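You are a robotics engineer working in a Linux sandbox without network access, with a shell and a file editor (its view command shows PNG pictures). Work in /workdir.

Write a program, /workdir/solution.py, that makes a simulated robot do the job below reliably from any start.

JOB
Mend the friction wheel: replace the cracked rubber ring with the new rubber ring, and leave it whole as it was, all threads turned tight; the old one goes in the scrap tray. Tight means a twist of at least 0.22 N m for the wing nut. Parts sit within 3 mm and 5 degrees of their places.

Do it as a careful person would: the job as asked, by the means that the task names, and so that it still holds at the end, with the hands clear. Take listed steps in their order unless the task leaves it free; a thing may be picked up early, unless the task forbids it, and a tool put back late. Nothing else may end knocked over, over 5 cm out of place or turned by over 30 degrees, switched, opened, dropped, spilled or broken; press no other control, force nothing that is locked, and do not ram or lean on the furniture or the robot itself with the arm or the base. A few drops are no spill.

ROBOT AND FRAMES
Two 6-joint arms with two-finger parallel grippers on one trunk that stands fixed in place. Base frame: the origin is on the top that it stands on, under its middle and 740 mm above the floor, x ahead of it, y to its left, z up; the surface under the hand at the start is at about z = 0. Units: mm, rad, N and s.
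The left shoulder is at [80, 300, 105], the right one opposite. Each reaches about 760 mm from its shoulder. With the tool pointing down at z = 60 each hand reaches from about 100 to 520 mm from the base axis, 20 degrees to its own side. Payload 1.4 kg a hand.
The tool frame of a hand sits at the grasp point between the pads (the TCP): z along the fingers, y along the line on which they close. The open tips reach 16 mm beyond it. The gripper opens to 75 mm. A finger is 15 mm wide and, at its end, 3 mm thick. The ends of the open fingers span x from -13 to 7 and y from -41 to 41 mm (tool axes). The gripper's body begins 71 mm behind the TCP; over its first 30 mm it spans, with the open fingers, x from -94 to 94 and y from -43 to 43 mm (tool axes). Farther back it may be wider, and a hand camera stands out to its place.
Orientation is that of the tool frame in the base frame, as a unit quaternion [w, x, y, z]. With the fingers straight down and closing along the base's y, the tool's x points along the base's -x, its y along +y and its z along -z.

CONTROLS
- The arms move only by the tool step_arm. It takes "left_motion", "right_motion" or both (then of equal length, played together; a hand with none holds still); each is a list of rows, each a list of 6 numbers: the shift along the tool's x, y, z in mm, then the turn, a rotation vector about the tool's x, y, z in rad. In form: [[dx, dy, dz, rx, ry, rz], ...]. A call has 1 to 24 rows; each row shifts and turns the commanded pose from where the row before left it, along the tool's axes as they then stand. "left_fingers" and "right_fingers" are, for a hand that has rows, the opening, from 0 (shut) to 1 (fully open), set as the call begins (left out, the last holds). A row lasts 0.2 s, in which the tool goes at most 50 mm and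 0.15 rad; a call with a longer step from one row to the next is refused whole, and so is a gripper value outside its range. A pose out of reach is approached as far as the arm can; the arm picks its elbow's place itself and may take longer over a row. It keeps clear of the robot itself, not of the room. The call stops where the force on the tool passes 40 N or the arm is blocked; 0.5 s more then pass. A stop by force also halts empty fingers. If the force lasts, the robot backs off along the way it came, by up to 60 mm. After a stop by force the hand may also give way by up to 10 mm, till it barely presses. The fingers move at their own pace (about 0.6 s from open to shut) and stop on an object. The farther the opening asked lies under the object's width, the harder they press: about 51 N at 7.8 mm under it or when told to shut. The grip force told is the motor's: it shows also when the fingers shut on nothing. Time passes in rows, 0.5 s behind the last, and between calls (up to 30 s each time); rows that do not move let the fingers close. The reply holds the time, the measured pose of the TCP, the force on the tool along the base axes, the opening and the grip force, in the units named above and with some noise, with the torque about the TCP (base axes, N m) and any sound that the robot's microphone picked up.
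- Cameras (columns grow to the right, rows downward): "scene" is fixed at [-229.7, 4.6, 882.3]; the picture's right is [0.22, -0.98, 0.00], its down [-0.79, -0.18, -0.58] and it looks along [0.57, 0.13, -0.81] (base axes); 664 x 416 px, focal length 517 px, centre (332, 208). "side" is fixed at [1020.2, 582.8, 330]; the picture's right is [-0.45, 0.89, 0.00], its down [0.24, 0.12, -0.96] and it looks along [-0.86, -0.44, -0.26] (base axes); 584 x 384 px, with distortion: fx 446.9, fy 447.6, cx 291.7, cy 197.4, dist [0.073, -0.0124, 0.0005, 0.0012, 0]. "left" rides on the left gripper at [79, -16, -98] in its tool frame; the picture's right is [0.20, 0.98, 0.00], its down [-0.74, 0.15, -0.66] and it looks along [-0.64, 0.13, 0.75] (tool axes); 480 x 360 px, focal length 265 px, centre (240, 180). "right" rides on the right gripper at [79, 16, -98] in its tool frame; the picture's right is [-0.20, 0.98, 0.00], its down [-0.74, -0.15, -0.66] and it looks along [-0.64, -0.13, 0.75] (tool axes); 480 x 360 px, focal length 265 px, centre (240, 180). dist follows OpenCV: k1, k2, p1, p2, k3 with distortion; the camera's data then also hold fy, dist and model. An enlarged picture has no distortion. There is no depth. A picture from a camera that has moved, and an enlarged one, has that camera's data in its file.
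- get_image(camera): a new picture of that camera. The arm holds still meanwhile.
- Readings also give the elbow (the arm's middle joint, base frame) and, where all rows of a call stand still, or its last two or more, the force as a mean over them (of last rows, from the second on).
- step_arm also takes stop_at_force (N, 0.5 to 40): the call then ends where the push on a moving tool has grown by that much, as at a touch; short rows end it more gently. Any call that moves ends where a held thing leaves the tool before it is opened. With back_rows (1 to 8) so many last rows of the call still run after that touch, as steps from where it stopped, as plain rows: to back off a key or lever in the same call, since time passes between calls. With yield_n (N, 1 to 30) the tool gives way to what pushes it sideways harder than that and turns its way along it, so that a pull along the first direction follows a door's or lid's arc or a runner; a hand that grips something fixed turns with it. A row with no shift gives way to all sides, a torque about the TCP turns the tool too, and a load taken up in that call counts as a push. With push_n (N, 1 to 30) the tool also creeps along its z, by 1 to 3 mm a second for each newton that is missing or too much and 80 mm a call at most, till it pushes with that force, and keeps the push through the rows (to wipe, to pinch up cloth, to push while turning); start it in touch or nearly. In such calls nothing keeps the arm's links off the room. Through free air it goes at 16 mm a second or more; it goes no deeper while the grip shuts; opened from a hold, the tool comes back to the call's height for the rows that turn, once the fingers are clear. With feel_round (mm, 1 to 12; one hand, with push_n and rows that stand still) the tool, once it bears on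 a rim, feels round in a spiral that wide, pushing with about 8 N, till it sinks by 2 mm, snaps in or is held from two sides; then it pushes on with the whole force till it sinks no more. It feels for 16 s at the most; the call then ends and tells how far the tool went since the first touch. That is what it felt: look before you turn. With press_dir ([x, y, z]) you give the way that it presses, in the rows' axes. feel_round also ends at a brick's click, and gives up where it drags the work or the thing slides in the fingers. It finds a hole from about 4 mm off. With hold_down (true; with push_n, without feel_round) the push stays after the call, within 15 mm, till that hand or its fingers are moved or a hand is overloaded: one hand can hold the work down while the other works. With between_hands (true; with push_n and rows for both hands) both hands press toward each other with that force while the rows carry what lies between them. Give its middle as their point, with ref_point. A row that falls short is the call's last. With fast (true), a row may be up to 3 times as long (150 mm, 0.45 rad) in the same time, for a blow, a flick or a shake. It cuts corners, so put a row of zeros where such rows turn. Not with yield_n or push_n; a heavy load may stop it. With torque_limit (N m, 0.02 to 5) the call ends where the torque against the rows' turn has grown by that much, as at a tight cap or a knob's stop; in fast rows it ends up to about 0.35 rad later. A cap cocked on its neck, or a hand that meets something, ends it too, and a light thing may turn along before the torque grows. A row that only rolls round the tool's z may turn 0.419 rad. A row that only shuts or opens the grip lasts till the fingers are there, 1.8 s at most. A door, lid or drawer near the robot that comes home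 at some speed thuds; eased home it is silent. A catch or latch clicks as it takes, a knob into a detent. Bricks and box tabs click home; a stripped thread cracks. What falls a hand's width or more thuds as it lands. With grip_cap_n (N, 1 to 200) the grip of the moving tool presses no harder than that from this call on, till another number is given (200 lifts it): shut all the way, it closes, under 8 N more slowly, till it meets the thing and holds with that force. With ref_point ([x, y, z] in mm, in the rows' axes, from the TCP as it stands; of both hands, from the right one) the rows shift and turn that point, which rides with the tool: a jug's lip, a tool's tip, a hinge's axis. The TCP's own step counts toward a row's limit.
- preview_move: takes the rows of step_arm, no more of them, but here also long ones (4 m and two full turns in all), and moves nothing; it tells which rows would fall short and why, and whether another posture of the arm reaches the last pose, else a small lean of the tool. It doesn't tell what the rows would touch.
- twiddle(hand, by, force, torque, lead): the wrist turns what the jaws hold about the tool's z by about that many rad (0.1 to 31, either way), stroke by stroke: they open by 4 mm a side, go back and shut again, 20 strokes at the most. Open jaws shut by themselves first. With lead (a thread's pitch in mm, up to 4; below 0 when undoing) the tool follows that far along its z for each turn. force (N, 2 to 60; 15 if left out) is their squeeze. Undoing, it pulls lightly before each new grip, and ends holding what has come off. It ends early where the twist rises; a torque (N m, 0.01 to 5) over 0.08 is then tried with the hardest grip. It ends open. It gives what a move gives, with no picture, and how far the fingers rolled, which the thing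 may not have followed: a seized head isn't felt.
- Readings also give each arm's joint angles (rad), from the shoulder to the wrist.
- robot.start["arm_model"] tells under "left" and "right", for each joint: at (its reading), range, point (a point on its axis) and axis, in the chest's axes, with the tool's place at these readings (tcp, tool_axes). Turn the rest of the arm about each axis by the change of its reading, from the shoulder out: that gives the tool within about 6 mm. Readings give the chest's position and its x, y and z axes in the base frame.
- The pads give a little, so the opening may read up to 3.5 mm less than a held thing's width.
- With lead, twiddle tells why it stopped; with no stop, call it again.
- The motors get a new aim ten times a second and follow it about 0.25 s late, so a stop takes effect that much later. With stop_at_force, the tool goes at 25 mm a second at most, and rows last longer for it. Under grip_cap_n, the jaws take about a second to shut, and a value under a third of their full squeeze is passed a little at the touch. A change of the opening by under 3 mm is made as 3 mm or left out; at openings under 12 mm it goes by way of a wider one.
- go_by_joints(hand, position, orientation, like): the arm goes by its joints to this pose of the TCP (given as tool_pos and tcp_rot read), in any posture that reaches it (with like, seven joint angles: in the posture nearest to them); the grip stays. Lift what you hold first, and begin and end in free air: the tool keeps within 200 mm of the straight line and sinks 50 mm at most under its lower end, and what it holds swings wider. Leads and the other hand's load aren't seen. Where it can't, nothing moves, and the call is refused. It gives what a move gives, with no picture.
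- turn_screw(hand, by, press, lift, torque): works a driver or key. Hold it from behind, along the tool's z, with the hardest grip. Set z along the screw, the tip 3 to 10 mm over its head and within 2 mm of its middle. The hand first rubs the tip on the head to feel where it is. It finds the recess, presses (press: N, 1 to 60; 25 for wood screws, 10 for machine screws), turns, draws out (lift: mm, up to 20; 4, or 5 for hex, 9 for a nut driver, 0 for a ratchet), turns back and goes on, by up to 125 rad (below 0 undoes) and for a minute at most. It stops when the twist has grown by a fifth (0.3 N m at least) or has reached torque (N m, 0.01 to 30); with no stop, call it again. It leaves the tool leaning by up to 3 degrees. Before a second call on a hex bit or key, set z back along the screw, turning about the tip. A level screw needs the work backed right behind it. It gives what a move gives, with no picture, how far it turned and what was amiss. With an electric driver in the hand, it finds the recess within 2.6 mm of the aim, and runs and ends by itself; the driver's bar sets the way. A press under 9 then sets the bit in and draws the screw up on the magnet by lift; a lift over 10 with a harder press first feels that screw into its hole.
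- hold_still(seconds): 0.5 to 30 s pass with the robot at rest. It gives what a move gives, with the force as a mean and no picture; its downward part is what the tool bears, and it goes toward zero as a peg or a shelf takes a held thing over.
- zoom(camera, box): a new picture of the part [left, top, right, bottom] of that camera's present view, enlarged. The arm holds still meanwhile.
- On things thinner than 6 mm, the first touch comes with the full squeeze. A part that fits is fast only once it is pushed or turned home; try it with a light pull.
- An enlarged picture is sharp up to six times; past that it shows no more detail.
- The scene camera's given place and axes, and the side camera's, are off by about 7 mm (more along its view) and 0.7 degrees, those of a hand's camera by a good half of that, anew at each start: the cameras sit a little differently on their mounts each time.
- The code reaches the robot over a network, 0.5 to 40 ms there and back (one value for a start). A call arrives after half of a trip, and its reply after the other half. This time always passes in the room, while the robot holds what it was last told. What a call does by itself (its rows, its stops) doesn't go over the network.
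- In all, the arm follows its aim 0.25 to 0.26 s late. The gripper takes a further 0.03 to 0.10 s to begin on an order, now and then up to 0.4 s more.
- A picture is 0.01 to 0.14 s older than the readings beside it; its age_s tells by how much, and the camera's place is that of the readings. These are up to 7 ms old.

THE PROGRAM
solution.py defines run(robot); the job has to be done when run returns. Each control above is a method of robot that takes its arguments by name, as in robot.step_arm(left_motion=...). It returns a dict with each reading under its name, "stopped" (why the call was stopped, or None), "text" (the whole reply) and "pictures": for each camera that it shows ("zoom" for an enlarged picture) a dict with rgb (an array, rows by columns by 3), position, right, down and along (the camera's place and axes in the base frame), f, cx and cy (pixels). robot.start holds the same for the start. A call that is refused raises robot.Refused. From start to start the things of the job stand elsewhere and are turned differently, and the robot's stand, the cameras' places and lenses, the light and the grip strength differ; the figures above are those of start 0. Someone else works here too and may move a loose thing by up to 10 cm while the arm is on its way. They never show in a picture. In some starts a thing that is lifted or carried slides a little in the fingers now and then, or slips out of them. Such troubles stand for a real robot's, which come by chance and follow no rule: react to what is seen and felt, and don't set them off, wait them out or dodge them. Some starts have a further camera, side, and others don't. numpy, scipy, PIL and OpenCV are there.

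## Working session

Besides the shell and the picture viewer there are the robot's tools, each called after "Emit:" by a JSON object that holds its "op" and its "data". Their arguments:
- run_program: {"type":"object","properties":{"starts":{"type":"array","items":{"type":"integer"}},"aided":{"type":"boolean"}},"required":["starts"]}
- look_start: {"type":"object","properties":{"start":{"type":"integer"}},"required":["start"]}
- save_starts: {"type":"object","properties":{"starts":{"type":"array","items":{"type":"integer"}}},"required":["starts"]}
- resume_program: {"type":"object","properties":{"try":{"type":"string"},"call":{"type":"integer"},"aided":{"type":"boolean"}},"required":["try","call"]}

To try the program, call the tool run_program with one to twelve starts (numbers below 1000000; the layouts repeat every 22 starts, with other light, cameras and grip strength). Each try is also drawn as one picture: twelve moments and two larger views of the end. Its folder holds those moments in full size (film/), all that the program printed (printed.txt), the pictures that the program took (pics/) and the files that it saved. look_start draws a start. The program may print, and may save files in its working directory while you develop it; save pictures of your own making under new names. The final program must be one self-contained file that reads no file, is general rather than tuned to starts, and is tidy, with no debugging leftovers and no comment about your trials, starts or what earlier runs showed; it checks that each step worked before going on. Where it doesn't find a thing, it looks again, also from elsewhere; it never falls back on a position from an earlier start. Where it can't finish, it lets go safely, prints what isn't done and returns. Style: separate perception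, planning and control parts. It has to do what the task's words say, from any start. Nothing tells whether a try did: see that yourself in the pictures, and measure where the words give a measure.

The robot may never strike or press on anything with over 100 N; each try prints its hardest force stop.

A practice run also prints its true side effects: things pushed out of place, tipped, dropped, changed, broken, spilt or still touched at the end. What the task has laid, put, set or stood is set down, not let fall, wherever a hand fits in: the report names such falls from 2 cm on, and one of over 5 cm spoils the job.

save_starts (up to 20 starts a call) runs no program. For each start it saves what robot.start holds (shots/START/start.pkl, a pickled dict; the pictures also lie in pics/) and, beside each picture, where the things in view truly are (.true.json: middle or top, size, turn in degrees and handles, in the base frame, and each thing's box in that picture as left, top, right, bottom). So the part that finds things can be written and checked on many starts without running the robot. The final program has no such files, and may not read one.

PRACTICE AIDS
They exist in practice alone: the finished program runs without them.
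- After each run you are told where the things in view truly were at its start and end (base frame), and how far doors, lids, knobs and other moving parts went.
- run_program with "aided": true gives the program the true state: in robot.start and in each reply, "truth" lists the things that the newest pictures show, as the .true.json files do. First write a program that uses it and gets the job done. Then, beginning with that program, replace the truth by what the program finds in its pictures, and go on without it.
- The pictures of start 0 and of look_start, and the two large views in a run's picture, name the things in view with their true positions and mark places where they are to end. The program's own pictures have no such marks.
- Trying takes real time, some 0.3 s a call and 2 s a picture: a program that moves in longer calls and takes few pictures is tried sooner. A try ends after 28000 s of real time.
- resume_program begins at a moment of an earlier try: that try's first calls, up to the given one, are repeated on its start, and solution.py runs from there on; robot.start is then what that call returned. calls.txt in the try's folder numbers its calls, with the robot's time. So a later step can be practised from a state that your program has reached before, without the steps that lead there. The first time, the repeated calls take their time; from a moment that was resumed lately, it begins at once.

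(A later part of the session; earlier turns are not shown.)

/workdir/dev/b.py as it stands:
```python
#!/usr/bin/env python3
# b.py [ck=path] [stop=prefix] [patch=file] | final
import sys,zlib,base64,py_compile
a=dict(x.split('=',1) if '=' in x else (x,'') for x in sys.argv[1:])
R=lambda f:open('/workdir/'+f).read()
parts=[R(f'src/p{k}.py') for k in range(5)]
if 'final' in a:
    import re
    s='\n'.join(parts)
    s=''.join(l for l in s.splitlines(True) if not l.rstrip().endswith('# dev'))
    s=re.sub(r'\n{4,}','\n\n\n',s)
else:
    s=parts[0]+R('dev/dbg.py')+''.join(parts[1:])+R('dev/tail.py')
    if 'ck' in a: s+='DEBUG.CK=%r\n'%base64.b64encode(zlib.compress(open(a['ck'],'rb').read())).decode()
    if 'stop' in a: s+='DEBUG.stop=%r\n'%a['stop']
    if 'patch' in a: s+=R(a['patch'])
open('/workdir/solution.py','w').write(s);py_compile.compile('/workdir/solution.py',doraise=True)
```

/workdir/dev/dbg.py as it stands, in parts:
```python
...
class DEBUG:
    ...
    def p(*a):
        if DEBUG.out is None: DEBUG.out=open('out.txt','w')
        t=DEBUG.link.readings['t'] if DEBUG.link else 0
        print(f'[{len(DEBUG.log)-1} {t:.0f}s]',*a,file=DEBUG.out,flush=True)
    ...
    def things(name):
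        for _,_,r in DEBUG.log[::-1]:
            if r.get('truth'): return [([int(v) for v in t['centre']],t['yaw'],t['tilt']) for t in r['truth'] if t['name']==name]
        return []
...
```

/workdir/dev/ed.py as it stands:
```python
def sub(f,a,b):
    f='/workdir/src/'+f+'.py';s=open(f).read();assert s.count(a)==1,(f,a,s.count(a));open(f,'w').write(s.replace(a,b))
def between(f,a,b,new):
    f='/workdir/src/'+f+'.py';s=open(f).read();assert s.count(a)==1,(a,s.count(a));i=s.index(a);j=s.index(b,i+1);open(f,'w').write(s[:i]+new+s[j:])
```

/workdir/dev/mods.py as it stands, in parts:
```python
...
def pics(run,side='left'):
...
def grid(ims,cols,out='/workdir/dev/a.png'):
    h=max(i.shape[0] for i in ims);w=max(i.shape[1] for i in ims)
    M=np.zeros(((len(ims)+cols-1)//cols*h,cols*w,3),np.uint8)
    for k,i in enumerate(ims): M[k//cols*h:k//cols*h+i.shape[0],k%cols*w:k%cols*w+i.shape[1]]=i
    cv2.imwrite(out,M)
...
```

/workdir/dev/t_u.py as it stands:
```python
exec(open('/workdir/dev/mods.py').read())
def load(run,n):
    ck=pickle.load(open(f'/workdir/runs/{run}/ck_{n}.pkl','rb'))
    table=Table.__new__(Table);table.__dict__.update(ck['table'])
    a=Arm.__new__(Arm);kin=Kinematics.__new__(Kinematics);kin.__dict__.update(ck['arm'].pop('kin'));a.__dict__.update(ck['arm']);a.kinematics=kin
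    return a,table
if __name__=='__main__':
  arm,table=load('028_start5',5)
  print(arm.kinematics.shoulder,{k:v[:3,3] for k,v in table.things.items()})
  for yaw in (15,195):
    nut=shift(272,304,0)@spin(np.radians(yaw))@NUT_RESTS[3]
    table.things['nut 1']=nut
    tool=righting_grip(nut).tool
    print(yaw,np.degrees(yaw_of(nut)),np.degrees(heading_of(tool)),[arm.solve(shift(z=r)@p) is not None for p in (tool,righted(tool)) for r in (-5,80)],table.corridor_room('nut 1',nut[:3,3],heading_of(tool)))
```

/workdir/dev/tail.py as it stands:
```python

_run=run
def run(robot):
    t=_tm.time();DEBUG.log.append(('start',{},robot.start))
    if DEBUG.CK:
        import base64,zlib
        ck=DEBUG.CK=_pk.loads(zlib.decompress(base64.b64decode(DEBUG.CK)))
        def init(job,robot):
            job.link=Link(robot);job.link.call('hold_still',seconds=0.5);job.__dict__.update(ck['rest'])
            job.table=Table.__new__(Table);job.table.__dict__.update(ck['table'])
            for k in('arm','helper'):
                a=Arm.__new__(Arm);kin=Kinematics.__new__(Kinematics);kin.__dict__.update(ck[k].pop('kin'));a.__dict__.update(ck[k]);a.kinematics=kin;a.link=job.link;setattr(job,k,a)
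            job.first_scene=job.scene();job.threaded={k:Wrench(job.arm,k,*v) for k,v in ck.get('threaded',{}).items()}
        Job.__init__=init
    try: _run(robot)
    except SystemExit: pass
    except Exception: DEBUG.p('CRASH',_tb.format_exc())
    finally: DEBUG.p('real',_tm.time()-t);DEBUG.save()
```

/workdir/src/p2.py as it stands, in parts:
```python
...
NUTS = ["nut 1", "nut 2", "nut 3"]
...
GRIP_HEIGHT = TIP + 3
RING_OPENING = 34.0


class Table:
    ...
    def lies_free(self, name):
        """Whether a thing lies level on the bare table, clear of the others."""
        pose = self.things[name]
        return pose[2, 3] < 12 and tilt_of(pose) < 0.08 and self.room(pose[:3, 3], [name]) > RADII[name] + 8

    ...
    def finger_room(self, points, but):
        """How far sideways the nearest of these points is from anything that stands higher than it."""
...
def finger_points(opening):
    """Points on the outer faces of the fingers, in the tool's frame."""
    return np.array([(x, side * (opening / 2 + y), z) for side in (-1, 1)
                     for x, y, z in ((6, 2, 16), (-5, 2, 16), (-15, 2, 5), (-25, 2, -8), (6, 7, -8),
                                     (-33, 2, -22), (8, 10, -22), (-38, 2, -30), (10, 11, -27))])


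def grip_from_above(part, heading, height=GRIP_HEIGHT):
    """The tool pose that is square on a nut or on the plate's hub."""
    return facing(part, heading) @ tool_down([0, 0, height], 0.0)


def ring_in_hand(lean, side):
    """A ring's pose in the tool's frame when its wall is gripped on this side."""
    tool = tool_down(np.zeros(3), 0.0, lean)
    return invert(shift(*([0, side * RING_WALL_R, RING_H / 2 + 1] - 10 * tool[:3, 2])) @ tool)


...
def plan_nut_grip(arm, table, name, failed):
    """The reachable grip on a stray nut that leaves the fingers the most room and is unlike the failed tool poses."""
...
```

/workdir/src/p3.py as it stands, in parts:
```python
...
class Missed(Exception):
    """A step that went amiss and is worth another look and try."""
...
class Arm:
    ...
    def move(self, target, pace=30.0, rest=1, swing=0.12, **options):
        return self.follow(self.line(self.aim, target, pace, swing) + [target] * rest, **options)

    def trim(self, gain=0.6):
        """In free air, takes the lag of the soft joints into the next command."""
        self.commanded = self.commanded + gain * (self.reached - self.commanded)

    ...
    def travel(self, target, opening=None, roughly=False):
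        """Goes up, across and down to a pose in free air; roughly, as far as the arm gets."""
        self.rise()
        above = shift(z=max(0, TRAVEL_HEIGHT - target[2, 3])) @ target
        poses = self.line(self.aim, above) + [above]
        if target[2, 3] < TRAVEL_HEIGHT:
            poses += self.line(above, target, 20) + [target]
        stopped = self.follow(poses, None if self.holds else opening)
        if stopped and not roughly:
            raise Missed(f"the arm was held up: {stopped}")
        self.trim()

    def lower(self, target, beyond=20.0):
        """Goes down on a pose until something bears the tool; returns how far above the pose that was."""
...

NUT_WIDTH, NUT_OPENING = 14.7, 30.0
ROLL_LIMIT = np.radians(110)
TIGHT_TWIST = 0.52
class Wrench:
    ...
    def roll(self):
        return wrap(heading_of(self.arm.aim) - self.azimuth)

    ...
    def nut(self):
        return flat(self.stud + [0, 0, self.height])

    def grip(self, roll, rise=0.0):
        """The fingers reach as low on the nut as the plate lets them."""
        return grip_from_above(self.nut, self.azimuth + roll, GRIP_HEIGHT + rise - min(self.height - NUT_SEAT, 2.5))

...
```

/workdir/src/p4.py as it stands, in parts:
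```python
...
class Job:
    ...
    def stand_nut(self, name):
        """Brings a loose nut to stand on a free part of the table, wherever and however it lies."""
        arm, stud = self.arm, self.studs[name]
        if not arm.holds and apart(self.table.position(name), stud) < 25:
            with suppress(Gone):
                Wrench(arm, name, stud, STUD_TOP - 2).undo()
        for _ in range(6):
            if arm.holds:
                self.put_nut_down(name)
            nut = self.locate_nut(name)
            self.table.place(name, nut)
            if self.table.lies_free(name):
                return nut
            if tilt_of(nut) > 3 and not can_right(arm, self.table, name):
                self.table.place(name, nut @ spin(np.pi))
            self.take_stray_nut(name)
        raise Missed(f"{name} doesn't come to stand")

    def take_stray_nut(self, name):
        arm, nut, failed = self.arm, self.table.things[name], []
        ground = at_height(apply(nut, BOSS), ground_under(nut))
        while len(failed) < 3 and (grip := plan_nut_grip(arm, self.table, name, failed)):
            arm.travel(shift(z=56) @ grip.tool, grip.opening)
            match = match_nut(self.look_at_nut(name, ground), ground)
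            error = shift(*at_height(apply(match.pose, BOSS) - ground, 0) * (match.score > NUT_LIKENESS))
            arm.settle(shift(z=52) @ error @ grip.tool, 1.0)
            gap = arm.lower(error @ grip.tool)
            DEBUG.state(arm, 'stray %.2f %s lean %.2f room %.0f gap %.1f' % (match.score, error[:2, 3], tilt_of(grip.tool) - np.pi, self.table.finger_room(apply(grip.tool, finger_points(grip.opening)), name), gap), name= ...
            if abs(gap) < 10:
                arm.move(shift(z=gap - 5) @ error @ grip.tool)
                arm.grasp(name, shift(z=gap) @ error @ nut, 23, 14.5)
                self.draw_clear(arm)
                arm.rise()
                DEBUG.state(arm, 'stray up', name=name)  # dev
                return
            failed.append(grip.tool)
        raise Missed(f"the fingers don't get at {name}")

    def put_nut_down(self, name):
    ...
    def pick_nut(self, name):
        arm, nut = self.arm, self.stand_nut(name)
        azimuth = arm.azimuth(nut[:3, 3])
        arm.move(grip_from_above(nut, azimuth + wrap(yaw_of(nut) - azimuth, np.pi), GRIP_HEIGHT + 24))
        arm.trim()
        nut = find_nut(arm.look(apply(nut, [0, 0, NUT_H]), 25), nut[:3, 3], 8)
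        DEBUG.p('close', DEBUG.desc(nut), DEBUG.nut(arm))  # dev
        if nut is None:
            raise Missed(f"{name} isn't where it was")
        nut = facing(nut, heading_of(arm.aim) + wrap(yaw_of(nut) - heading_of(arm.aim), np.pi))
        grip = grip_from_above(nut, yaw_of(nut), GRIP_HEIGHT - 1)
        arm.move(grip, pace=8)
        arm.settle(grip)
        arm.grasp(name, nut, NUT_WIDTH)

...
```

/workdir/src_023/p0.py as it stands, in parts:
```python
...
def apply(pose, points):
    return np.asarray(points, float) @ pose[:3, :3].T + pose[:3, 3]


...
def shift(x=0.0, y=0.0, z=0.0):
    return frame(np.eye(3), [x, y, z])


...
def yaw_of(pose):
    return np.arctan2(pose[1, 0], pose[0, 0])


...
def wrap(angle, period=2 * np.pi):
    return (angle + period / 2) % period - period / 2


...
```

```bash
cd /workdir; cat > /tmp/e.py <<'E'
exec(open('/workdir/dev/ed.py').read())
sub('p3',"NUT_WIDTH, NUT_OPENING = 14.7, 30.0\n","NUT_WIDTH = 14.7\n")
sub('p2',"RING_OPENING = 34.0\n","RING_OPENING, NUT_OPENING = 34.0, 30.0\n")
sub('p2',"""def ring_in_hand(lean, side):""",'''def pickup_grip(arm, nut):
    """The grip along the wings of a standing nut that needs the least roll."""
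    azimuth = arm.azimuth(nut[:3, 3])
    return grip_from_above(nut, azimuth + wrap(yaw_of(nut) - azimuth, np.pi))


def stands_ready(arm, table, name):
    """Whether a nut stands on the bare table with room for the fingers."""
    fingers = apply(pickup_grip(arm, table.things[name]), finger_points(NUT_OPENING))
    return table.lies_free(name) and table.finger_room(fingers, name) > 2


def ring_in_hand(lean, side):''')
sub('p4',"""            if self.table.lies_free(name):
                return nut
""","""            if stands_ready(arm, self.table, name):
                return nut
""")
sub('p4',"""        azimuth = arm.azimuth(nut[:3, 3])
        arm.move(grip_from_above(nut, azimuth + wrap(yaw_of(nut) - azimuth, np.pi), GRIP_HEIGHT + 24))
""","""        arm.move(shift(z=24) @ pickup_grip(arm, nut))
""")
sub('p3','''        """Goes up, across and down to a pose in free air; roughly, as far as the arm gets."""''',
'''        """Goes up, across and down to a pose in free air; roughly, as far as the arm gets. Returns whether it got there."""''')
sub('p3',"""            raise Missed(f"the arm was held up: {stopped}")
        self.trim()
""","""            raise Missed(f"the arm was held up: {stopped}")
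        self.trim()
        return not stopped
""")
sub('p4',"""        arm, nut, failed = self.arm, self.table.things[name], []
""","""        arm, nut, tried = self.arm, self.table.things[name], []
""")
sub('p4',"""        while len(failed) < 3 and (grip := plan_nut_grip(arm, self.table, name, failed)):
            arm.travel(shift(z=56) @ grip.tool, grip.opening)
""","""        while len(tried) < 4 and (grip := plan_nut_grip(arm, self.table, name, tried)):
            tried.append(grip.tool)
            if not arm.travel(shift(z=56) @ grip.tool, grip.opening, roughly=True):
                continue
""")
sub('p4',"""                return
            failed.append(grip.tool)
""","""                return
""")
E
python /tmp/e.py; cat > dev/t_w.py <<'E'
exec(open('/workdir/dev/t_u.py').read().split("if __name__")[0])
import re
res={}
for d in sorted(glob.glob('/workdir/runs/0[12]*')):
    run=d.split('/')[-1]
    for n in (6,5,4):
        pass
    try:
        n=[int(m[1]) for m in re.finditer(r'screw nut 1 back on \(ck (\d+)',open(d+'/out.txt').read())][0]
        arm,table=load(run,n)
        r=[round(min(table.finger_room(apply(grip_from_above(table.things[k],h),finger_points(30)),k) for h in np.arange(12)*np.pi/6)) for k in NUTS]
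        res.setdefault(int(run.split('start')[1])%22,[]).append(min(r))
    except Exception as e: pass
print(dict(sorted(res.items())))
E
python dev/t_w.py
```

```text
{0: [28, 19, 27], 1: [38, 32, 33], 2: [25, 21, 25], 3: [22, 18, 21], 4: [19, 18, 24], 5: [20, 17, 20], 6: [26, 24], 7: [20, 20, 20], 8: [20, 25], 9: [21], 10: [18], 11: [25, 26], 13: [27, 28], 14: [19], 15: [23], 16: [18], 18: [24], 19: [18, 19], 20: [30, 22, 28], 21: [28, 27, 27]}
```

```bash
cd /workdir; python dev/b.py; cp -r src src_030
```

```text
(no output)
```

Emit:
{"op": "run_program", "data": {"starts": [52,53,54,55,56,57,58,59,60,61,62,63]}}

```text
start 52: the program ran to its end; ended at 1056 s after 564 calls; force stops 0; side effects: none; picture: runs/030_start52/film.png
truly, at the start (base frame, mm): new rubber ring middle [261.0, 30.0, 8.0], turned -8.0 degrees; clamp plate middle [438.0, 198.0, 56.0], turned -135.0 degrees; wing nut middle [407.0, 166.0, 59.0], turned -135.0 degrees; wing nut middle [482.0, 186.0, 59.0], turned -135.0 degrees; wing nut middle [427.0, 241.0, 59.0], turned -135.0 degrees; cracked rubber ring middle [438.0, 198.0, 38.0], turned -135.0 degrees; scrap top [653.0, 319.0, 4.0], turned -118.0 degrees; scrap tray middle [653.0, 319.0, 15.0], turned -118.0 degrees; leaflet middle [606.0, -94.0, 133.0], turned -135.0 degrees
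truly, at the end (base frame, mm): new rubber ring middle [438.0, 199.0, 38.0], turned 47.0 degrees; clamp plate middle [439.0, 198.0, 56.0], turned -135.0 degrees; wing nut middle [407.0, 166.0, 58.0], turned -141.0 degrees; wing nut middle [482.0, 186.0, 58.0], turned -137.0 degrees; wing nut middle [427.0, 241.0, 58.0], turned 46.0 degrees; cracked rubber ring middle [651.0, 318.0, 12.0], turned -70.0 degrees; scrap top [653.0, 319.0, 4.0], turned -118.0 degrees; leaflet middle [606.0, -94.0, 133.0], turned -135.0 degrees

start 53: the program ran to its end; ended at 1056 s after 569 calls; force stops 0; side effects: none; picture: runs/030_start53/film.png
truly, at the start (base frame, mm): new rubber ring middle [281.0, 237.0, 8.0], turned 50.0 degrees; clamp plate middle [438.0, 198.0, 56.0], turned -135.0 degrees; wing nut middle [407.0, 166.0, 59.0], turned -135.0 degrees; wing nut middle [482.0, 186.0, 59.0], turned -135.0 degrees; wing nut middle [427.0, 241.0, 59.0], turned -135.0 degrees; cracked rubber ring middle [438.0, 198.0, 38.0], turned -135.0 degrees; scrap top [681.0, 305.0, 4.0], turned -134.0 degrees; scrap tray middle [681.0, 305.0, 15.0], turned -134.0 degrees; leaflet middle [557.0, -68.0, 133.0], turned -126.0 degrees
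truly, at the end (base frame, mm): new rubber ring middle [439.0, 198.0, 38.0], turned 33.0 degrees; clamp plate middle [438.0, 198.0, 56.0], turned -135.0 degrees; wing nut middle [407.0, 166.0, 58.0], turned -134.0 degrees; wing nut middle [482.0, 186.0, 58.0], turned -128.0 degrees; wing nut middle [427.0, 241.0, 58.0], turned -130.0 degrees; cracked rubber ring middle [674.0, 310.0, 12.0], turned -157.0 degrees; scrap top [681.0, 305.0, 4.0], turned -134.0 degrees; leaflet middle [557.0, -68.0, 133.0], turned -126.0 degrees

start 54: the program ran to its end; ended at 1034 s after 549 calls; force stops 0; side effects: none; picture: runs/030_start54/film.png
truly, at the start (base frame, mm): new rubber ring middle [247.0, -38.0, 8.0], turned -112.0 degrees; clamp plate middle [403.0, 233.0, 56.0], turned -135.0 degrees; wing nut middle [371.0, 202.0, 59.0], turned -135.0 degrees; wing nut middle [447.0, 222.0, 59.0], turned -135.0 degrees; wing nut middle [391.0, 277.0, 59.0], turned -135.0 degrees; cracked rubber ring middle [403.0, 233.0, 38.0], turned -135.0 degrees; scrap top [559.0, 503.0, 4.0], turned -108.0 degrees; scrap tray middle [559.0, 503.0, 15.0], turned -108.0 degrees; leaflet middle [656.0, 135.0, 133.0], turned -143.0 degrees
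truly, at the end (base frame, mm): new rubber ring middle [403.0, 234.0, 38.0], turned -95.0 degrees; clamp plate middle [404.0, 234.0, 56.0], turned -134.0 degrees; wing nut middle [371.0, 202.0, 58.0], turned -130.0 degrees; wing nut middle [447.0, 222.0, 58.0], turned -124.0 degrees; wing nut middle [391.0, 277.0, 58.0], turned 111.0 degrees; cracked rubber ring middle [552.0, 502.0, 12.0], turned -51.0 degrees; scrap top [559.0, 503.0, 4.0], turned -108.0 degrees; scrap tray middle [559.0, 503.0, 15.0], turned -108.0 degrees

start 55: the program ran to its end; ended at 999 s after 546 calls; force stops 0; side effects: none; picture: runs/030_start55/film.png
truly, at the start (base frame, mm): new rubber ring middle [301.0, 294.0, 8.0], turned 139.0 degrees; clamp plate middle [332.0, 163.0, 56.0], turned -135.0 degrees; wing nut middle [301.0, 131.0, 59.0], turned -135.0 degrees; wing nut middle [376.0, 151.0, 59.0], turned -135.0 degrees; wing nut middle [321.0, 206.0, 59.0], turned -135.0 degrees; cracked rubber ring middle [332.0, 163.0, 38.0], turned -135.0 degrees; scrap top [572.0, 349.0, 4.0], turned -148.0 degrees; scrap tray middle [572.0, 349.0, 15.0], turned -148.0 degrees; leaflet middle [577.0, -24.0, 133.0], turned -141.0 degrees
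truly, at the end (base frame, mm): new rubber ring middle [334.0, 162.0, 38.0], turned 106.0 degrees; clamp plate middle [332.0, 162.0, 56.0], turned -135.0 degrees; wing nut middle [301.0, 131.0, 58.0], turned 28.0 degrees; wing nut middle [376.0, 151.0, 58.0], turned 45.0 degrees; wing nut middle [321.0, 206.0, 58.0], turned -132.0 degrees; cracked rubber ring middle [569.0, 353.0, 12.0], turned -20.0 degrees; scrap top [572.0, 349.0, 4.0], turned -148.0 degrees; scrap tray middle [572.0, 349.0, 15.0], turned -148.0 degrees

start 56: the program ran to its end; ended at 1007 s after 549 calls; force stops 0; side effects: none; picture: runs/030_start56/film.png
truly, at the start (base frame, mm): new rubber ring middle [205.0, 28.0, 8.0], turned -14.0 degrees; clamp plate middle [403.0, 233.0, 56.0], turned -135.0 degrees; wing nut middle [371.0, 202.0, 59.0], turned -135.0 degrees; wing nut middle [447.0, 222.0, 59.0], turned -135.0 degrees; wing nut middle [391.0, 277.0, 59.0], turned -135.0 degrees; cracked rubber ring middle [403.0, 233.0, 38.0], turned -135.0 degrees; scrap top [595.0, 374.0, 4.0], turned -107.0 degrees; scrap tray middle [595.0, 374.0, 15.0], turned -107.0 degrees; leaflet middle [679.0, 77.0, 133.0], turned -132.0 degrees
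truly, at the end (base frame, mm): new rubber ring middle [403.0, 233.0, 38.0], turned 10.0 degrees; clamp plate middle [403.0, 233.0, 56.0], turned -135.0 degrees; wing nut middle [371.0, 202.0, 58.0], turned -139.0 degrees; wing nut middle [447.0, 222.0, 58.0], turned -130.0 degrees; wing nut middle [391.0, 277.0, 58.0], turned -112.0 degrees; cracked rubber ring middle [587.0, 373.0, 12.0], turned -67.0 degrees; scrap top [595.0, 374.0, 4.0], turned -107.0 degrees; scrap tray middle [595.0, 374.0, 15.0], turned -107.0 degrees

start 57: the program ran to its end; ended at 1030 s after 558 calls; force stops 0; side effects: none; picture: runs/030_start57/film.png
truly, at the start (base frame, mm): new rubber ring middle [256.0, 250.0, 8.0], turned 76.0 degrees; clamp plate middle [368.0, 127.0, 56.0], turned -135.0 degrees; wing nut middle [336.0, 95.0, 59.0], turned -135.0 degrees; wing nut middle [411.0, 116.0, 59.0], turned -135.0 degrees; wing nut middle [356.0, 171.0, 59.0], turned -135.0 degrees; cracked rubber ring middle [368.0, 127.0, 38.0], turned -135.0 degrees; scrap top [514.0, 309.0, 4.0], turned -135.0 degrees; scrap tray middle [514.0, 309.0, 15.0], turned -135.0 degrees; leaflet middle [618.0, -14.0, 133.0], turned -116.0 degrees
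truly, at the end (base frame, mm): new rubber ring middle [369.0, 128.0, 38.0], turned 56.0 degrees; clamp plate middle [368.0, 127.0, 56.0], turned -135.0 degrees; wing nut middle [336.0, 95.0, 58.0], turned 12.0 degrees; wing nut middle [411.0, 116.0, 58.0], turned -3.0 degrees; wing nut middle [356.0, 171.0, 58.0], turned 40.0 degrees; cracked rubber ring middle [512.0, 311.0, 12.0], turned -95.0 degrees; scrap top [514.0, 309.0, 4.0], turned -135.0 degrees; scrap tray middle [514.0, 309.0, 15.0], turned -135.0 degrees

start 58: the program ran to its end; ended at 1015 s after 553 calls; force stops 0; side effects: none; picture: runs/030_start58/film.png
truly, at the start (base frame, mm): new rubber ring middle [207.0, -81.0, 8.0], turned 91.0 degrees; clamp plate middle [332.0, 92.0, 56.0], turned -135.0 degrees; wing nut middle [301.0, 60.0, 59.0], turned -135.0 degrees; wing nut middle [376.0, 80.0, 59.0], turned -135.0 degrees; wing nut middle [321.0, 135.0, 59.0], turned -135.0 degrees; cracked rubber ring middle [332.0, 92.0, 38.0], turned -135.0 degrees; scrap top [599.0, 260.0, 4.0], turned -146.0 degrees; scrap tray middle [599.0, 260.0, 15.0], turned -146.0 degrees; leaflet middle [625.0, -66.0, 133.0], turned -137.0 degrees
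truly, at the end (base frame, mm): new rubber ring middle [333.0, 92.0, 38.0], turned 124.0 degrees; clamp plate middle [333.0, 91.0, 56.0], turned -135.0 degrees; wing nut middle [301.0, 60.0, 58.0], turned 17.0 degrees; wing nut middle [376.0, 80.0, 58.0], turned -7.0 degrees; wing nut middle [321.0, 135.0, 58.0], turned 7.0 degrees; cracked rubber ring middle [595.0, 266.0, 12.0], turned -9.0 degrees; scrap top [599.0, 260.0, 4.0], turned -146.0 degrees; scrap tray middle [599.0, 260.0, 15.0], turned -146.0 degrees

start 59: the program ran to its end; ended at 1077 s after 576 calls; force stops 0; side effects: none; picture: runs/030_start59/film.png
truly, at the start (base frame, mm): new rubber ring middle [208.0, 21.0, 8.0], turned 40.0 degrees; clamp plate middle [368.0, 127.0, 56.0], turned -135.0 degrees; wing nut middle [336.0, 95.0, 59.0], turned -135.0 degrees; wing nut middle [411.0, 116.0, 59.0], turned -135.0 degrees; wing nut middle [356.0, 171.0, 59.0], turned -135.0 degrees; cracked rubber ring middle [368.0, 127.0, 38.0], turned -135.0 degrees; scrap top [565.0, 226.0, 4.0], turned -141.0 degrees; scrap tray middle [565.0, 226.0, 15.0], turned -141.0 degrees; leaflet middle [652.0, -32.0, 133.0], turned -131.0 degrees
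truly, at the end (base frame, mm): new rubber ring middle [369.0, 127.0, 38.0], turned 64.0 degrees; clamp plate middle [369.0, 127.0, 56.0], turned -135.0 degrees; wing nut middle [336.0, 95.0, 58.0], turned 27.0 degrees; wing nut middle [411.0, 116.0, 58.0], turned 35.0 degrees; wing nut middle [356.0, 171.0, 58.0], turned -150.0 degrees; cracked rubber ring middle [559.0, 230.0, 12.0], turned -153.0 degrees; scrap top [565.0, 226.0, 4.0], turned -141.0 degrees; scrap tray middle [565.0, 226.0, 15.0], turned -141.0 degrees

start 60: the program ran to its end; ended at 1027 s after 555 calls; force stops 0; side effects: none; picture: runs/030_start60/film.png
truly, at the start (base frame, mm): new rubber ring middle [207.0, 28.0, 8.0], turned -159.0 degrees; clamp plate middle [438.0, 198.0, 56.0], turned -135.0 degrees; wing nut middle [407.0, 166.0, 59.0], turned -135.0 degrees; wing nut middle [482.0, 186.0, 59.0], turned -135.0 degrees; wing nut middle [427.0, 241.0, 59.0], turned -135.0 degrees; cracked rubber ring middle [438.0, 198.0, 38.0], turned -135.0 degrees; scrap top [591.0, 418.0, 4.0], turned -124.0 degrees; scrap tray middle [591.0, 418.0, 15.0], turned -124.0 degrees; leaflet middle [658.0, 8.0, 133.0], turned -130.0 degrees
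truly, at the end (base frame, mm): new rubber ring middle [439.0, 199.0, 38.0], turned -130.0 degrees; clamp plate middle [439.0, 199.0, 56.0], turned -135.0 degrees; wing nut middle [407.0, 166.0, 58.0], turned -137.0 degrees; wing nut middle [482.0, 186.0, 58.0], turned -128.0 degrees; wing nut middle [427.0, 241.0, 58.0], turned -129.0 degrees; cracked rubber ring middle [585.0, 419.0, 12.0], turned 16.0 degrees; scrap top [591.0, 418.0, 4.0], turned -124.0 degrees; scrap tray middle [591.0, 418.0, 15.0], turned -124.0 degrees

start 61: the program ran to its end; ended at 1098 s after 610 calls; force stops 0; side effects: none; picture: runs/030_start61/film.png
truly, at the start (base frame, mm): new rubber ring middle [255.0, -23.0, 8.0], turned -18.0 degrees; clamp plate middle [403.0, 163.0, 56.0], turned -135.0 degrees; wing nut middle [371.0, 131.0, 59.0], turned -135.0 degrees; wing nut middle [447.0, 151.0, 59.0], turned -135.0 degrees; wing nut middle [391.0, 206.0, 59.0], turned -135.0 degrees; cracked rubber ring middle [403.0, 163.0, 38.0], turned -135.0 degrees; scrap top [534.0, 366.0, 4.0], turned -122.0 degrees; scrap tray middle [534.0, 366.0, 15.0], turned -122.0 degrees; leaflet middle [679.0, -44.0, 133.0], turned -133.0 degrees
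truly, at the end (base frame, mm): new rubber ring middle [402.0, 163.0, 38.0], turned 0.0 degrees; clamp plate middle [403.0, 163.0, 56.0], turned -135.0 degrees; wing nut middle [371.0, 131.0, 58.0], turned 38.0 degrees; wing nut middle [447.0, 151.0, 58.0], turned 46.0 degrees; wing nut middle [391.0, 206.0, 58.0], turned -131.0 degrees; cracked rubber ring middle [525.0, 366.0, 12.0], turned -134.0 degrees; scrap top [534.0, 366.0, 4.0], turned -122.0 degrees; scrap tray middle [534.0, 366.0, 15.0], turned -122.0 degrees

start 62: the program ran to its end; ended at 1028 s after 569 calls; force stops 1, the hardest at 40 N; side effects: none; picture: runs/030_start62/film.png
truly, at the start (base frame, mm): new rubber ring middle [149.0, -97.0, 8.0], turned 80.0 degrees; clamp plate middle [368.0, 127.0, 56.0], turned -135.0 degrees; wing nut middle [336.0, 95.0, 59.0], turned -135.0 degrees; wing nut middle [411.0, 116.0, 59.0], turned -135.0 degrees; wing nut middle [356.0, 171.0, 59.0], turned -135.0 degrees; cracked rubber ring middle [368.0, 127.0, 38.0], turned -135.0 degrees; scrap top [583.0, 258.0, 4.0], turned -112.0 degrees; scrap tray middle [583.0, 258.0, 15.0], turned -112.0 degrees; leaflet middle [585.0, -110.0, 133.0], turned -135.0 degrees
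truly, at the end (base frame, mm): new rubber ring middle [369.0, 127.0, 38.0], turned 129.0 degrees; clamp plate middle [368.0, 126.0, 56.0], turned -135.0 degrees; wing nut middle [336.0, 95.0, 58.0], turned 24.0 degrees; wing nut middle [411.0, 116.0, 58.0], turned 1.0 degrees; wing nut middle [356.0, 171.0, 58.0], turned 40.0 degrees; cracked rubber ring middle [581.0, 259.0, 12.0], turned -68.0 degrees; scrap top [583.0, 258.0, 4.0], turned -112.0 degrees; leaflet middle [585.0, -110.0, 133.0], turned -135.0 degrees; scrap tray middle [583.0, 258.0, 15.0], turned -112.0 degrees

start 63: the program ran to its end; ended at 1026 s after 552 calls; force stops 0; side effects: none; picture: runs/030_start63/film.png
truly, at the start (base frame, mm): new rubber ring middle [203.0, -47.0, 8.0], turned 174.0 degrees; clamp plate middle [368.0, 127.0, 56.0], turned -135.0 degrees; wing nut middle [336.0, 95.0, 59.0], turned -135.0 degrees; wing nut middle [411.0, 116.0, 59.0], turned -135.0 degrees; wing nut middle [356.0, 171.0, 59.0], turned -135.0 degrees; cracked rubber ring middle [368.0, 127.0, 38.0], turned -135.0 degrees; scrap top [594.0, 274.0, 4.0], turned -131.0 degrees; scrap tray middle [594.0, 274.0, 15.0], turned -131.0 degrees; leaflet middle [652.0, -16.0, 133.0], turned -139.0 degrees
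truly, at the end (base frame, mm): new rubber ring middle [369.0, 127.0, 38.0], turned -155.0 degrees; clamp plate middle [368.0, 128.0, 56.0], turned -135.0 degrees; wing nut middle [336.0, 95.0, 58.0], turned 28.0 degrees; wing nut middle [411.0, 116.0, 58.0], turned 38.0 degrees; wing nut middle [356.0, 171.0, 58.0], turned 40.0 degrees; cracked rubber ring middle [590.0, 275.0, 12.0], turned -88.0 degrees; scrap top [594.0, 274.0, 4.0], turned -131.0 degrees; scrap tray middle [594.0, 274.0, 15.0], turned -131.0 degrees
```

```bash
cd /workdir; cat > dev/rep.sh <<'E'
for d in runs/$1_start*; do echo "== $d T: $(grep 'tight at' $d/out.txt | sed -E 's/.* T ([-0-9.]+) .*/\1/' | tr '\n' ' ') printed: $(wc -c < $d/printed.txt)"; grep -E "MISSED|FAILED|CRASH|SLIP|TEXT" $d/out.txt | grep -v "stops so far: ., the hardest at 4. N'\]" | cut -c1-190 | head -8; done
E
sh dev/rep.sh 030
```

```text
== runs/030_start52 T: 0.59 0.54 0.69 0.78 0.74 0.61  printed: 0
== runs/030_start53 T: 0.62 0.7 0.55 0.57 0.55 0.54  printed: 0
== runs/030_start54 T: 0.54 0.58 0.66 0.54 0.53 0.64  printed: 0
[244 497s] MISSED the new ring isn't where it was
== runs/030_start55 T: 0.56 0.64 0.62 0.61 0.83 0.53  printed: 0
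== runs/030_start56 T: 0.71 0.59 0.75 0.55 0.64 0.85  printed: 0
[365 661s] TEXT ["left hand out of reach, approached as far as the arm can: row 1 (row 1: the arm can't take that pose from this posture; short by 0.0 mm and 0.07 rad)"] 29.8
== runs/030_start57 T: 0.55 0.53 0.81 0.62 0.67 0.56  printed: 0
== runs/030_start58 T: 0.63 0.59 0.6 0.71 0.67 0.62  printed: 0
== runs/030_start59 T: 0.53 0.72 0.63 0.68 0.63 0.53  printed: 0
[292 562s] TEXT ['stopped in row 5 (left hand): the held thing left the tool; the commanded pose is now the measured one'] 0.0
[292 562s] SLIP plate [275.7 284.8  77.7] yaw 3 tilt 0.9 []
[292 562s] MISSED the plate slipped out of the fingers
== runs/030_start60 T: 0.73 0.63 0.66 0.67 0.62 0.53  printed: 0
== runs/030_start61 T: 0.61 0.53 0.69 0.78 0.78 0.62  printed: 0
[146 309s] MISSED the fingers lost nut 3
[180 416s] TEXT ['stopped in row 10 (left hand): the held thing left the tool; the commanded pose is now the measured one'] 0.0
[180 416s] MISSED the fingers lost nut 3
[191 434s] TEXT ['stopped in row 18 (left hand): the held thing left the tool; the commanded pose is now the measured one'] 0.0
[191 434s] MISSED the fingers lost nut 3
[254 508s] MISSED the old ring isn't where it was
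== runs/030_start62 T: 0.53 0.64 0.63 0.55 0.67 0.6  printed: 0
[253 490s] MISSED the new ring isn't where it was
[289 524s] TEXT ['stops so far: 1, the hardest at 40 N', 'stopped in row 1 (left hand): the force on the tool passed its limit at 40 N (the readings are from after the stop); the commanded p
== runs/030_start63 T: 0.56 0.53 0.53 0.63 0.79 0.6  printed: 0
```

```bash
cd /workdir; grep -v "stops so far: ., the hardest at 4. N'\]" runs/030_start62/out.txt | awk -F'[][ ]' '$2>=250 && $2<=315' | cut -c1-250; echo; awk -F'[][ ]' '$2>=138 && $2<=205' runs/030_start61/out.txt | cut -c1-140
```

```text
[251 488s] locate new ring 0.69 [ 142.5 -105.7    4.4] yaw -0 tilt 0.7 []
[251 488s] plan new ring (0.0, 1, 0, 2) roll 0
[253 490s] close None []
[253 490s] MISSED the new ring isn't where it was
[258 495s] locate new ring 0.54 [  92.  -105.     5.2] yaw -0 tilt 0.9 []
[258 495s] plan new ring (0.0, 1, 0, 2) roll 0
[260 497s] close [  93.3 -104.7    4.7] yaw -85 tilt 1.0 []
[268 506s] ring up  o 16.8 F [ 0.4  1.1 -2.3] T 0.02 p [161.5 -98.9  97.4] h -10 []
[270 510s] refit [ 3.5 -0.4  0.4 -0.4 -0.2  0. ]
[288 523s] put new ring gap -1.3  o 16.8 F [ 3.9 -1.5  5.5] T 0.02 p [406.3 168.5  47.6] h -20 []
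[289 524s] TEXT ['stops so far: 1, the hardest at 40 N', 'stopped in row 1 (left hand): the force on the tool passed its limit at 40 N (the readings are from after the stop); the commanded pose is now the measured one'] 27.8
[292 527s] locate new ring 0.03 [365.  115.4  30.5] yaw 0 tilt 0.2 []
[292 527s] lies at [-1.  -0.6  0.5] 0.24985494784689066
[292 527s] ===== put the clamp plate back (ck 8)
[294 530s] locate plate 0.82 [185.7  87.6  -2.1] yaw -45 tilt 0.7 []
[296 532s] close [185.   88.8  -0.4] yaw -45 tilt 0.7 []
[302 540s] plate up  o 24.9 F [ 0.   0.6 -3.2] T 0.0 p [185.9  88.2  92.9] h -0 []
[305 543s] refit [-0.6  0.4  0.8  0.4  0.5 -5.8]

[138 292s] wings 39.0 52.3952836922621 None
[140 295s] wings 45.0 50.380346080437846 None
[144 301s]   ~stroke 48.5  o 13.2 F [-3.7  0.8 -5.8] T -0.08 p [-2.  -0.   0.6] h 110 None
[145 305s]   ~regrip  o 30.2 F [ 0.4 -0.4  1.4] T 0.02 p [2.  1.  4.2] h -90 None
[146 309s]   ~stroke 48.7  o 1.9 F [-2.3  0.4 -2.8] T -0.05 p [-2.6 -2.8  7.9] h 90 None
[146 309s] MISSED the fingers lost nut 3
[150 316s] wings 66.0 52.38205675833595 None
[152 319s] wings 63.0 52.28526794970179 None
[158 330s]   ~stroke 48.7  o 14.1 F [-1.9  1.  -4.2] T 0.0 p [-1.8 -0.5  1.9] h 109 None
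[159 335s]   ~regrip  o 30.0 F [ 0.2 -1.   0.6] T 0.0 p [0.6 0.  2.4] h -90 None
[160 338s]   ~stroke 49.4  o 13.2 F [-3.2  0.5 -4.8] T 0.01 p [-1.4 -0.6  3.7] h 89 None
[161 342s]   ~regrip  o 30.2 F [-3.2  1.1  0.2] T -0.03 p [-0.4 -0.7  0.1] h -90 None
[162 346s]   ~stroke 50.0  o 14.5 F [-3.8  0.9 -6.3] T 0.0 p [-1.6 -0.6  0.2] h 89 None
[163 350s]   ~regrip  o 30.4 F [ 3.2 -1.5  1.3] T 0.01 p [1.  0.5 1.6] h -90 None
[164 354s]   ~stroke 50.6  o 13.9 F [-3.8  0.9 -5.1] T 0.02 p [-1.4 -0.4  2.6] h 89 None
[165 358s]   ~regrip  o 29.8 F [ 1.1 -0.2  0. ] T 0.04 p [ 0.2 -0.3  1. ] h -90 None
[166 362s]   ~stroke 51.2  o 14.5 F [-1.7 -0.3 -4.5] T -0.04 p [-1.3 -0.3  1.4] h 89 None
[167 366s]   ~regrip  o 30.4 F [ 2.2 -0.5  0.9] T -0.02 p [ 1.1 -0.9  0.1] h -90 None
[168 369s]   ~stroke 51.9  o 14.5 F [-1.8  0.8 -6.2] T 0.0 p [-1.7 -0.7 -0.2] h 89 None
[169 373s]   ~regrip  o 30.4 F [ 1.4 -0.2  1.2] T -0.02 p [-0.8 -0.4 -0.5] h -90 None
[170 377s]   ~stroke 52.5  o 14.5 F [-2.7 -0.5 -5.4] T 0.04 p [-1.3 -0.  -0. ] h 89 None
[171 381s]   ~regrip  o 29.4 F [ 0.3 -0.8  1. ] T -0.04 p [ 1.4 -0.3  0.1] h -90 None
[172 385s]   ~stroke 53.1  o 14.5 F [ 0.2 -0.4 -3.3] T -0.01 p [-0.9 -0.8 -0.4] h 89 None
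[173 389s]   ~regrip  o 29.4 F [ 1.1 -1.  -0.1] T -0.02 p [-0.3  0.6  1.1] h -90 None
[174 392s]   ~stroke 53.7  o 14.5 F [-1.7 -0.2 -5.1] T 0.02 p [-1.4 -0.7  0.6] h 89 None
[175 397s]   ~regrip  o 30.4 F [ 0.2 -0.5  0.8] T 0.01 p [-0.1 -0.5  0.6] h -90 None
[176 400s]   ~stroke 54.4  o 14.5 F [-5.7 -0.1 -5.7] T -0.01 p [-1.6  0.2  1.3] h 89 None
[177 404s]   ~regrip  o 30.4 F [ 0.3 -0.1  0. ] T -0.02 p [ 0.8 -0.9 -0.3] h -90 None
[178 408s]   ~stroke 55.0  o 14.5 F [-0.2 -0.2  0. ] T -0.04 p [-1.3 -0.5  5.1] h 90 None
[179 412s]   ~regrip  o 30.4 F [ 0.8 -0.2  1.3] T 0.06 p [0.1 0.6 0.5] h -90 None
[180 416s] TEXT ['stopped in row 10 (left hand): the held thing left the tool; the commanded pose is now the measured one'] 0.0
[180 416s]   ~stroke 55.6 STOP o 0.0 F [ 0.5 -0.4 -0.4] T -0.04 p [10.1 -9.4 -1.9] h 41 None
[180 416s] MISSED the fingers lost nut 3
[184 421s] wings 78.0 57.30085394176956 None
[186 424s] wings 84.0 57.22134450371826 None
[190 429s]   ~stroke 55.6  o 15.3 F [ 0.4  0.3 -4.5] T 0.01 p [-0.8 -0.8  0.8] h -76 None
[191 434s] TEXT ['stopped in row 18 (left hand): the held thing left the tool; the commanded pose is now the measured one'] 0.0
[191 434s]   ~stroke 55.6 STOP o 0.0 F [ 2.6 -0.5  0.8] T -0.03 p [14.8  2.6  0.1] h 40 None
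[191 434s] MISSED the fingers lost nut 3
[195 439s] wings 159.0 57.75351608904177 None
[197 440s] wings 87.0 58.38555621591888 None
[201 448s]   ~stroke 55.6  o 15.3 F [ 2.2 -1.1 -2.5] T -0.04 p [-1.   0.4 -0.3] h -73 None
[203 454s]   ~stroke 55.6  o 15.3 F [ 4.  -0.8  0.4] T -0.02 p [ 0.2 -0.6  9.9] h 109 None
[204 455s] off at 56.3  o 15.3 F [ 0.3 -0.4 -1.5] T 0.02 p [450.3 156.1  99. ] h 110 None
[205 455s] refit [ 1.1  0.  -0.6 -0.   0.3 -0. ]
```

```bash
cd /workdir; cat > dev/t_s2.py <<'E'
import re,glob,numpy as np
np.set_printoptions(precision=1,suppress=True,linewidth=200)
held=[];free=[]
for f in sorted(glob.glob('runs/02[04]_*/out.txt')+glob.glob('runs/03*_*/out.txt')):
    L=open(f).read().split('\n');mode=False;prev=None
    for i,l in enumerate(L):
        if '=====' in l: mode='take off nut' in l
        m=re.search(r'~(stroke|regrip) (\S*) .*?o (\S+) F \[(.*?)\] T \S+ p \[(.*?)\]',l)
        if not(m and mode): continue
        F=np.array(m[4].split(),float);p=np.array(m[5].split(),float)
        if m[1]=='regrip': prev=(F,p);continue
        if float(m[3])<10 or prev is None: prev=None;continue
        row=(float(m[2]),p[2],p[2]-prev[1][2],F[2],f[5:17],l[:5])
        (free if 'off at' in L[i+1] else held).append(row);prev=None
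for n,A in (('held',held),('free',free)):
    a=np.array([r[:4] for r in A]);print(n,len(a));print(np.percentile(a,[0,1,5,25,50,75,95,99,100],axis=0).T)
for r in held:
    if r[1]>3.8 or r[3]>-2.5: print(r)
print(sorted(round(r[1],1) for r in free)[:10])
import collections;print(collections.Counter(r[0] for r in free))
E
python dev/t_s2.py
```

```text
held 1204
[[ 48.6  48.6  48.7  50.5  51.8  53.7  55.   55.5  55.6]
 [ -2.3  -1.8  -1.2  -0.1   0.6   1.4   2.8   4.1   9.5]
 [ -1.9  -1.5  -0.8   0.    0.5   1.1   1.9   2.5  10.7]
 [-13.  -11.7 -10.3  -8.7  -7.6  -6.7  -5.2  -4.2   0.2]]
free 104
[[54.9 55.5 55.5 55.5 56.  56.1 56.1 56.1 56.1]
 [ 6.3  7.1  7.7  9.  10.  10.9 12.9 16.5 16.6]
 [ 5.   5.7  7.   8.5 10.3 11.5 14.4 17.4 18.1]
 [-2.1 -2.1 -1.6 -0.9 -0.6 -0.3  0.2  0.7  0.8]]
(55.6, np.float64(8.5), np.float64(7.4), np.float64(-0.2), '020_start10/', '[66 1')
(55.5, np.float64(9.0), np.float64(9.3), np.float64(-0.4), '020_start10/', '[116 ')
(55.6, np.float64(9.5), np.float64(10.7), np.float64(0.2), '020_start10/', '[165 ')
(48.6, np.float64(4.1), np.float64(3.1999999999999997), np.float64(-6.4), '020_start19/', '[43 6')
(53.5, np.float64(4.1), np.float64(2.3999999999999995), np.float64(-6.3), '020_start21/', '[60 1')
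(48.7, np.float64(4.2), np.float64(1.1), np.float64(-6.7), '020_start5/o', '[141 ')
(48.7, np.float64(4.0), np.float64(0.2999999999999998), np.float64(-5.1), '020_start8/o', '[96 1')
(49.9, np.float64(4.2), np.float64(3.6), np.float64(-6.0), '020_start8/o', '[149 ')
(49.1, np.float64(5.6), np.float64(1.0), np.float64(-4.6), '024_start43/', '[107 ')
(51.6, np.float64(5.3), np.float64(1.9), np.float64(-3.9), '024_start43/', '[167 ')
(52.4, np.float64(4.7), np.float64(1.0), np.float64(-3.4), '024_start48/', '[156 ')
(48.6, np.float64(4.7), np.float64(0.9000000000000004), np.float64(-6.9), '024_start51/', '[97 1')
(48.7, np.float64(4.1), np.float64(0.9999999999999996), np.float64(-8.1), '030_start52/', '[93 1')
(48.7, np.float64(4.0), np.float64(1.2000000000000002), np.float64(-8.3), '030_start54/', '[142 ')
(55.0, np.float64(5.1), np.float64(5.3999999999999995), np.float64(0.0), '030_start61/', '[178 ')
(49.2, np.float64(4.0), np.float64(0.2999999999999998), np.float64(-5.1), '030_start63/', '[98 1')
[np.float64(6.3), np.float64(7.1), np.float64(7.2), np.float64(7.2), np.float64(7.6), np.float64(7.7), np.float64(7.7), np.float64(7.9), np.float64(8.1), np.float64(8.1)]
Counter({56.1: 52, 55.5: 28, 55.6: 18, 56.0: 5, 54.9: 1})
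```

```bash
cd /workdir; cat > dev/t_s3.py <<'E'
import re,glob,pickle,numpy as np
np.set_printoptions(precision=1,suppress=True,linewidth=200)
for f in sorted(glob.glob('runs/030_*/out.txt')):
    L=pickle.load(open(f.replace('out.txt','log.pkl'),'rb'))
    for l in open(f):
        m=re.match(r'\[(\d+) \d+s\] put new ring gap (\S+)',l)
        if m:
            i=int(m[1]);a,b=L[i][2],L[i+1][2]
            print(f[5:17],m[2],a['left_contact_force'],b['left_contact_force'],np.array(b['left_tool_pos'])-a['left_tool_pos'],b['left_opening'],re.search(r' h (\S+)',l)[1])
E
python dev/t_s3.py; grep -h "plan new" runs/030_*/out.txt | cut -d']' -f2 | tr '\n' ';'
```

```text
030_start52/ 1.3 [5.2, -0.8, 7.9] [1.3, 0.3, 0.5] [-2.1  0.9 -3.2] 27.9 29
030_start53/ 2.4 [2.1, -0.2, 2.0] [-0.2, 1.0, -0.3] [0.1 0.3 0.1] 27.6 -29
030_start54/ 1.0 [3.3, -1.7, 3.9] [-0.9, -0.6, -0.3] [-0.3 -0.1  0.4] 28.3 -39
030_start55/ 0.6 [1.2, 0.1, 4.0] [0.1, 0.4, 3.4] [ 0.1 -0.6 -1.9] 27.9 -22
030_start56/ 2.9 [2.4, -1.1, 3.8] [0.3, -0.1, -0.5] [-1.7  0.6 -1.8] 27.7 -39
030_start57/ -0.3 [0.1, 1.4, 4.6] [0.7, -0.4, 3.3] [-0.4 -0.7 -1.7] 27.6 -20
030_start58/ -0.3 [1.6, -2.4, 5.8] [-0.4, 0.0, 3.1] [-1.5  0.6 -4.3] 28.3 -11
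030_start59/ 0.6 [0.8, -1.4, 5.4] [-1.2, 0.3, -0.1] [0.  0.5 0.4] 27.5 -20
030_start60/ 1.1 [-1.0, -0.4, 2.2] [0.4, -0.3, 2.0] [-0.9  0.3 -2.2] 28.2 -29
030_start61/ 1.6 [1.4, 0.4, 3.6] [-0.5, 1.0, 2.3] [ 0.2 -0.2 -1.4] 27.9 -30
030_start62/ -1.3 [3.9, -1.5, 5.5] [0.4, -0.5, 0.5] [ 0.4  1.5 -0.5] 27.8 -20
030_start63/ 0.8 [2.3, -1.2, 4.2] [0.6, 0.0, 3.5] [ 0.6  1.1 -1.1] 28.1 -20
 plan new ring (0.0, -1, 0, 3) roll -0; plan new ring (0.15, 1, 0, 3) roll -0; plan new ring (0.0, 1, 0, 8) roll 0; plan new ring (0.0, 1, 0, 8) roll 0; plan new ring (0.0, 1, 0, 2) roll 0; plan new ring (0.0, 1, 0, 5) roll 0; plan new ring (0.0, 1, 0, 2) roll -0; plan new ring (0.0, 1, 0, 0) roll 0; plan new ring (0.0, 1, 0, 2) roll 0; plan new ring (0.0, 1, 0, 4) roll 0; plan new ring (0.15, 1, 0, 3) roll -0; plan new ring (0.0, 1, 0, 2) roll 0; plan new ring (0.0, 1, 0, 2) roll 0; plan new ring (0.0, 1, 0, 2) roll 0;
```

```bash
cd /workdir; python - <<'E'
import pickle
L=pickle.load(open('runs/030_start62/log.pkl','rb'))
for i in range(283,291):
    c,a,r=L[i];print(i,c,{k:(v if 'motion' not in k else len(v)) for k,v in a.items()},r.get('left_tool_pos'),r.get('left_contact_force'),r.get('left_wrist_torque'),r.get('left_opening'),r.get('left_finger_force'))
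print(L[289][1]);print([l for l in L[289][2]['text'].split('\n') if not l.startswith(('right','chest','left_'))])
E
python - <<'E'
exec(open('/workdir/dev/mods.py').read())
P=[p for p in pics('030_start62') if 259<=p.index<=293]
print([p.index for p in P]);grid([p.rgb[...,::-1] for p in P],3)
E
```

```text
283 step_arm {'left_motion': 1} [408.5, 173.0, 56.2] [-0.2, -0.4, 0.2] [0.06, -0.03, 0.01] 16.8 57.9
284 step_arm {'left_motion': 1} [408.9, 173.3, 51.9] [-1.3, 0.5, -1.2] [0.07, -0.05, -0.02] 16.8 57.9
285 step_arm {'left_motion': 1} [409.3, 173.9, 50.7] [2.7, 0.1, 1.4] [-0.05, 0.2, -0.01] 16.8 57.7
286 step_arm {'left_motion': 1} [408.9, 172.5, 50.2] [2.6, -0.7, 3.8] [-0.08, 0.37, 0.09] 16.8 58.0
287 step_arm {'left_motion': 1} [409.1, 172.2, 48.7] [0.3, 0.1, 5.2] [0.08, 0.42, -0.07] 16.8 58.0
288 step_arm {'left_motion': 1} [409.0, 172.3, 48.8] [3.9, -1.5, 5.5] [0.15, 0.48, 0.02] 16.8 58.0
289 step_arm {'left_motion': 2, 'left_fingers': 0.37333333333333335} [409.4, 173.8, 48.3] [0.4, -0.5, 0.5] [-0.02, 0.0, -0.02] 27.8 0.0
290 step_arm {'left_motion': 5} [407.9, 174.0, 97.4] [0.3, 0.5, -0.3] [-0.01, -0.03, -0.02] 27.8 0.1
{'left_motion': [[0.0, 0.0, 0.0, 0.0, 0.0, 0.0], [0.0, 0.0, 0.0, 0.0, 0.0, 0.0]], 'left_fingers': 0.37333333333333335}
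['t: 524.0', "left joints allow a turn about the tool's z of: [1.745, -2.443]", 'stops so far: 1, the hardest at 40 N', 'stopped in row 1 (left hand): the force on the tool passed its limit at 40 N (the readings are from after the stop); the commanded pose is now the measured one']
[260, 270, 292]
```

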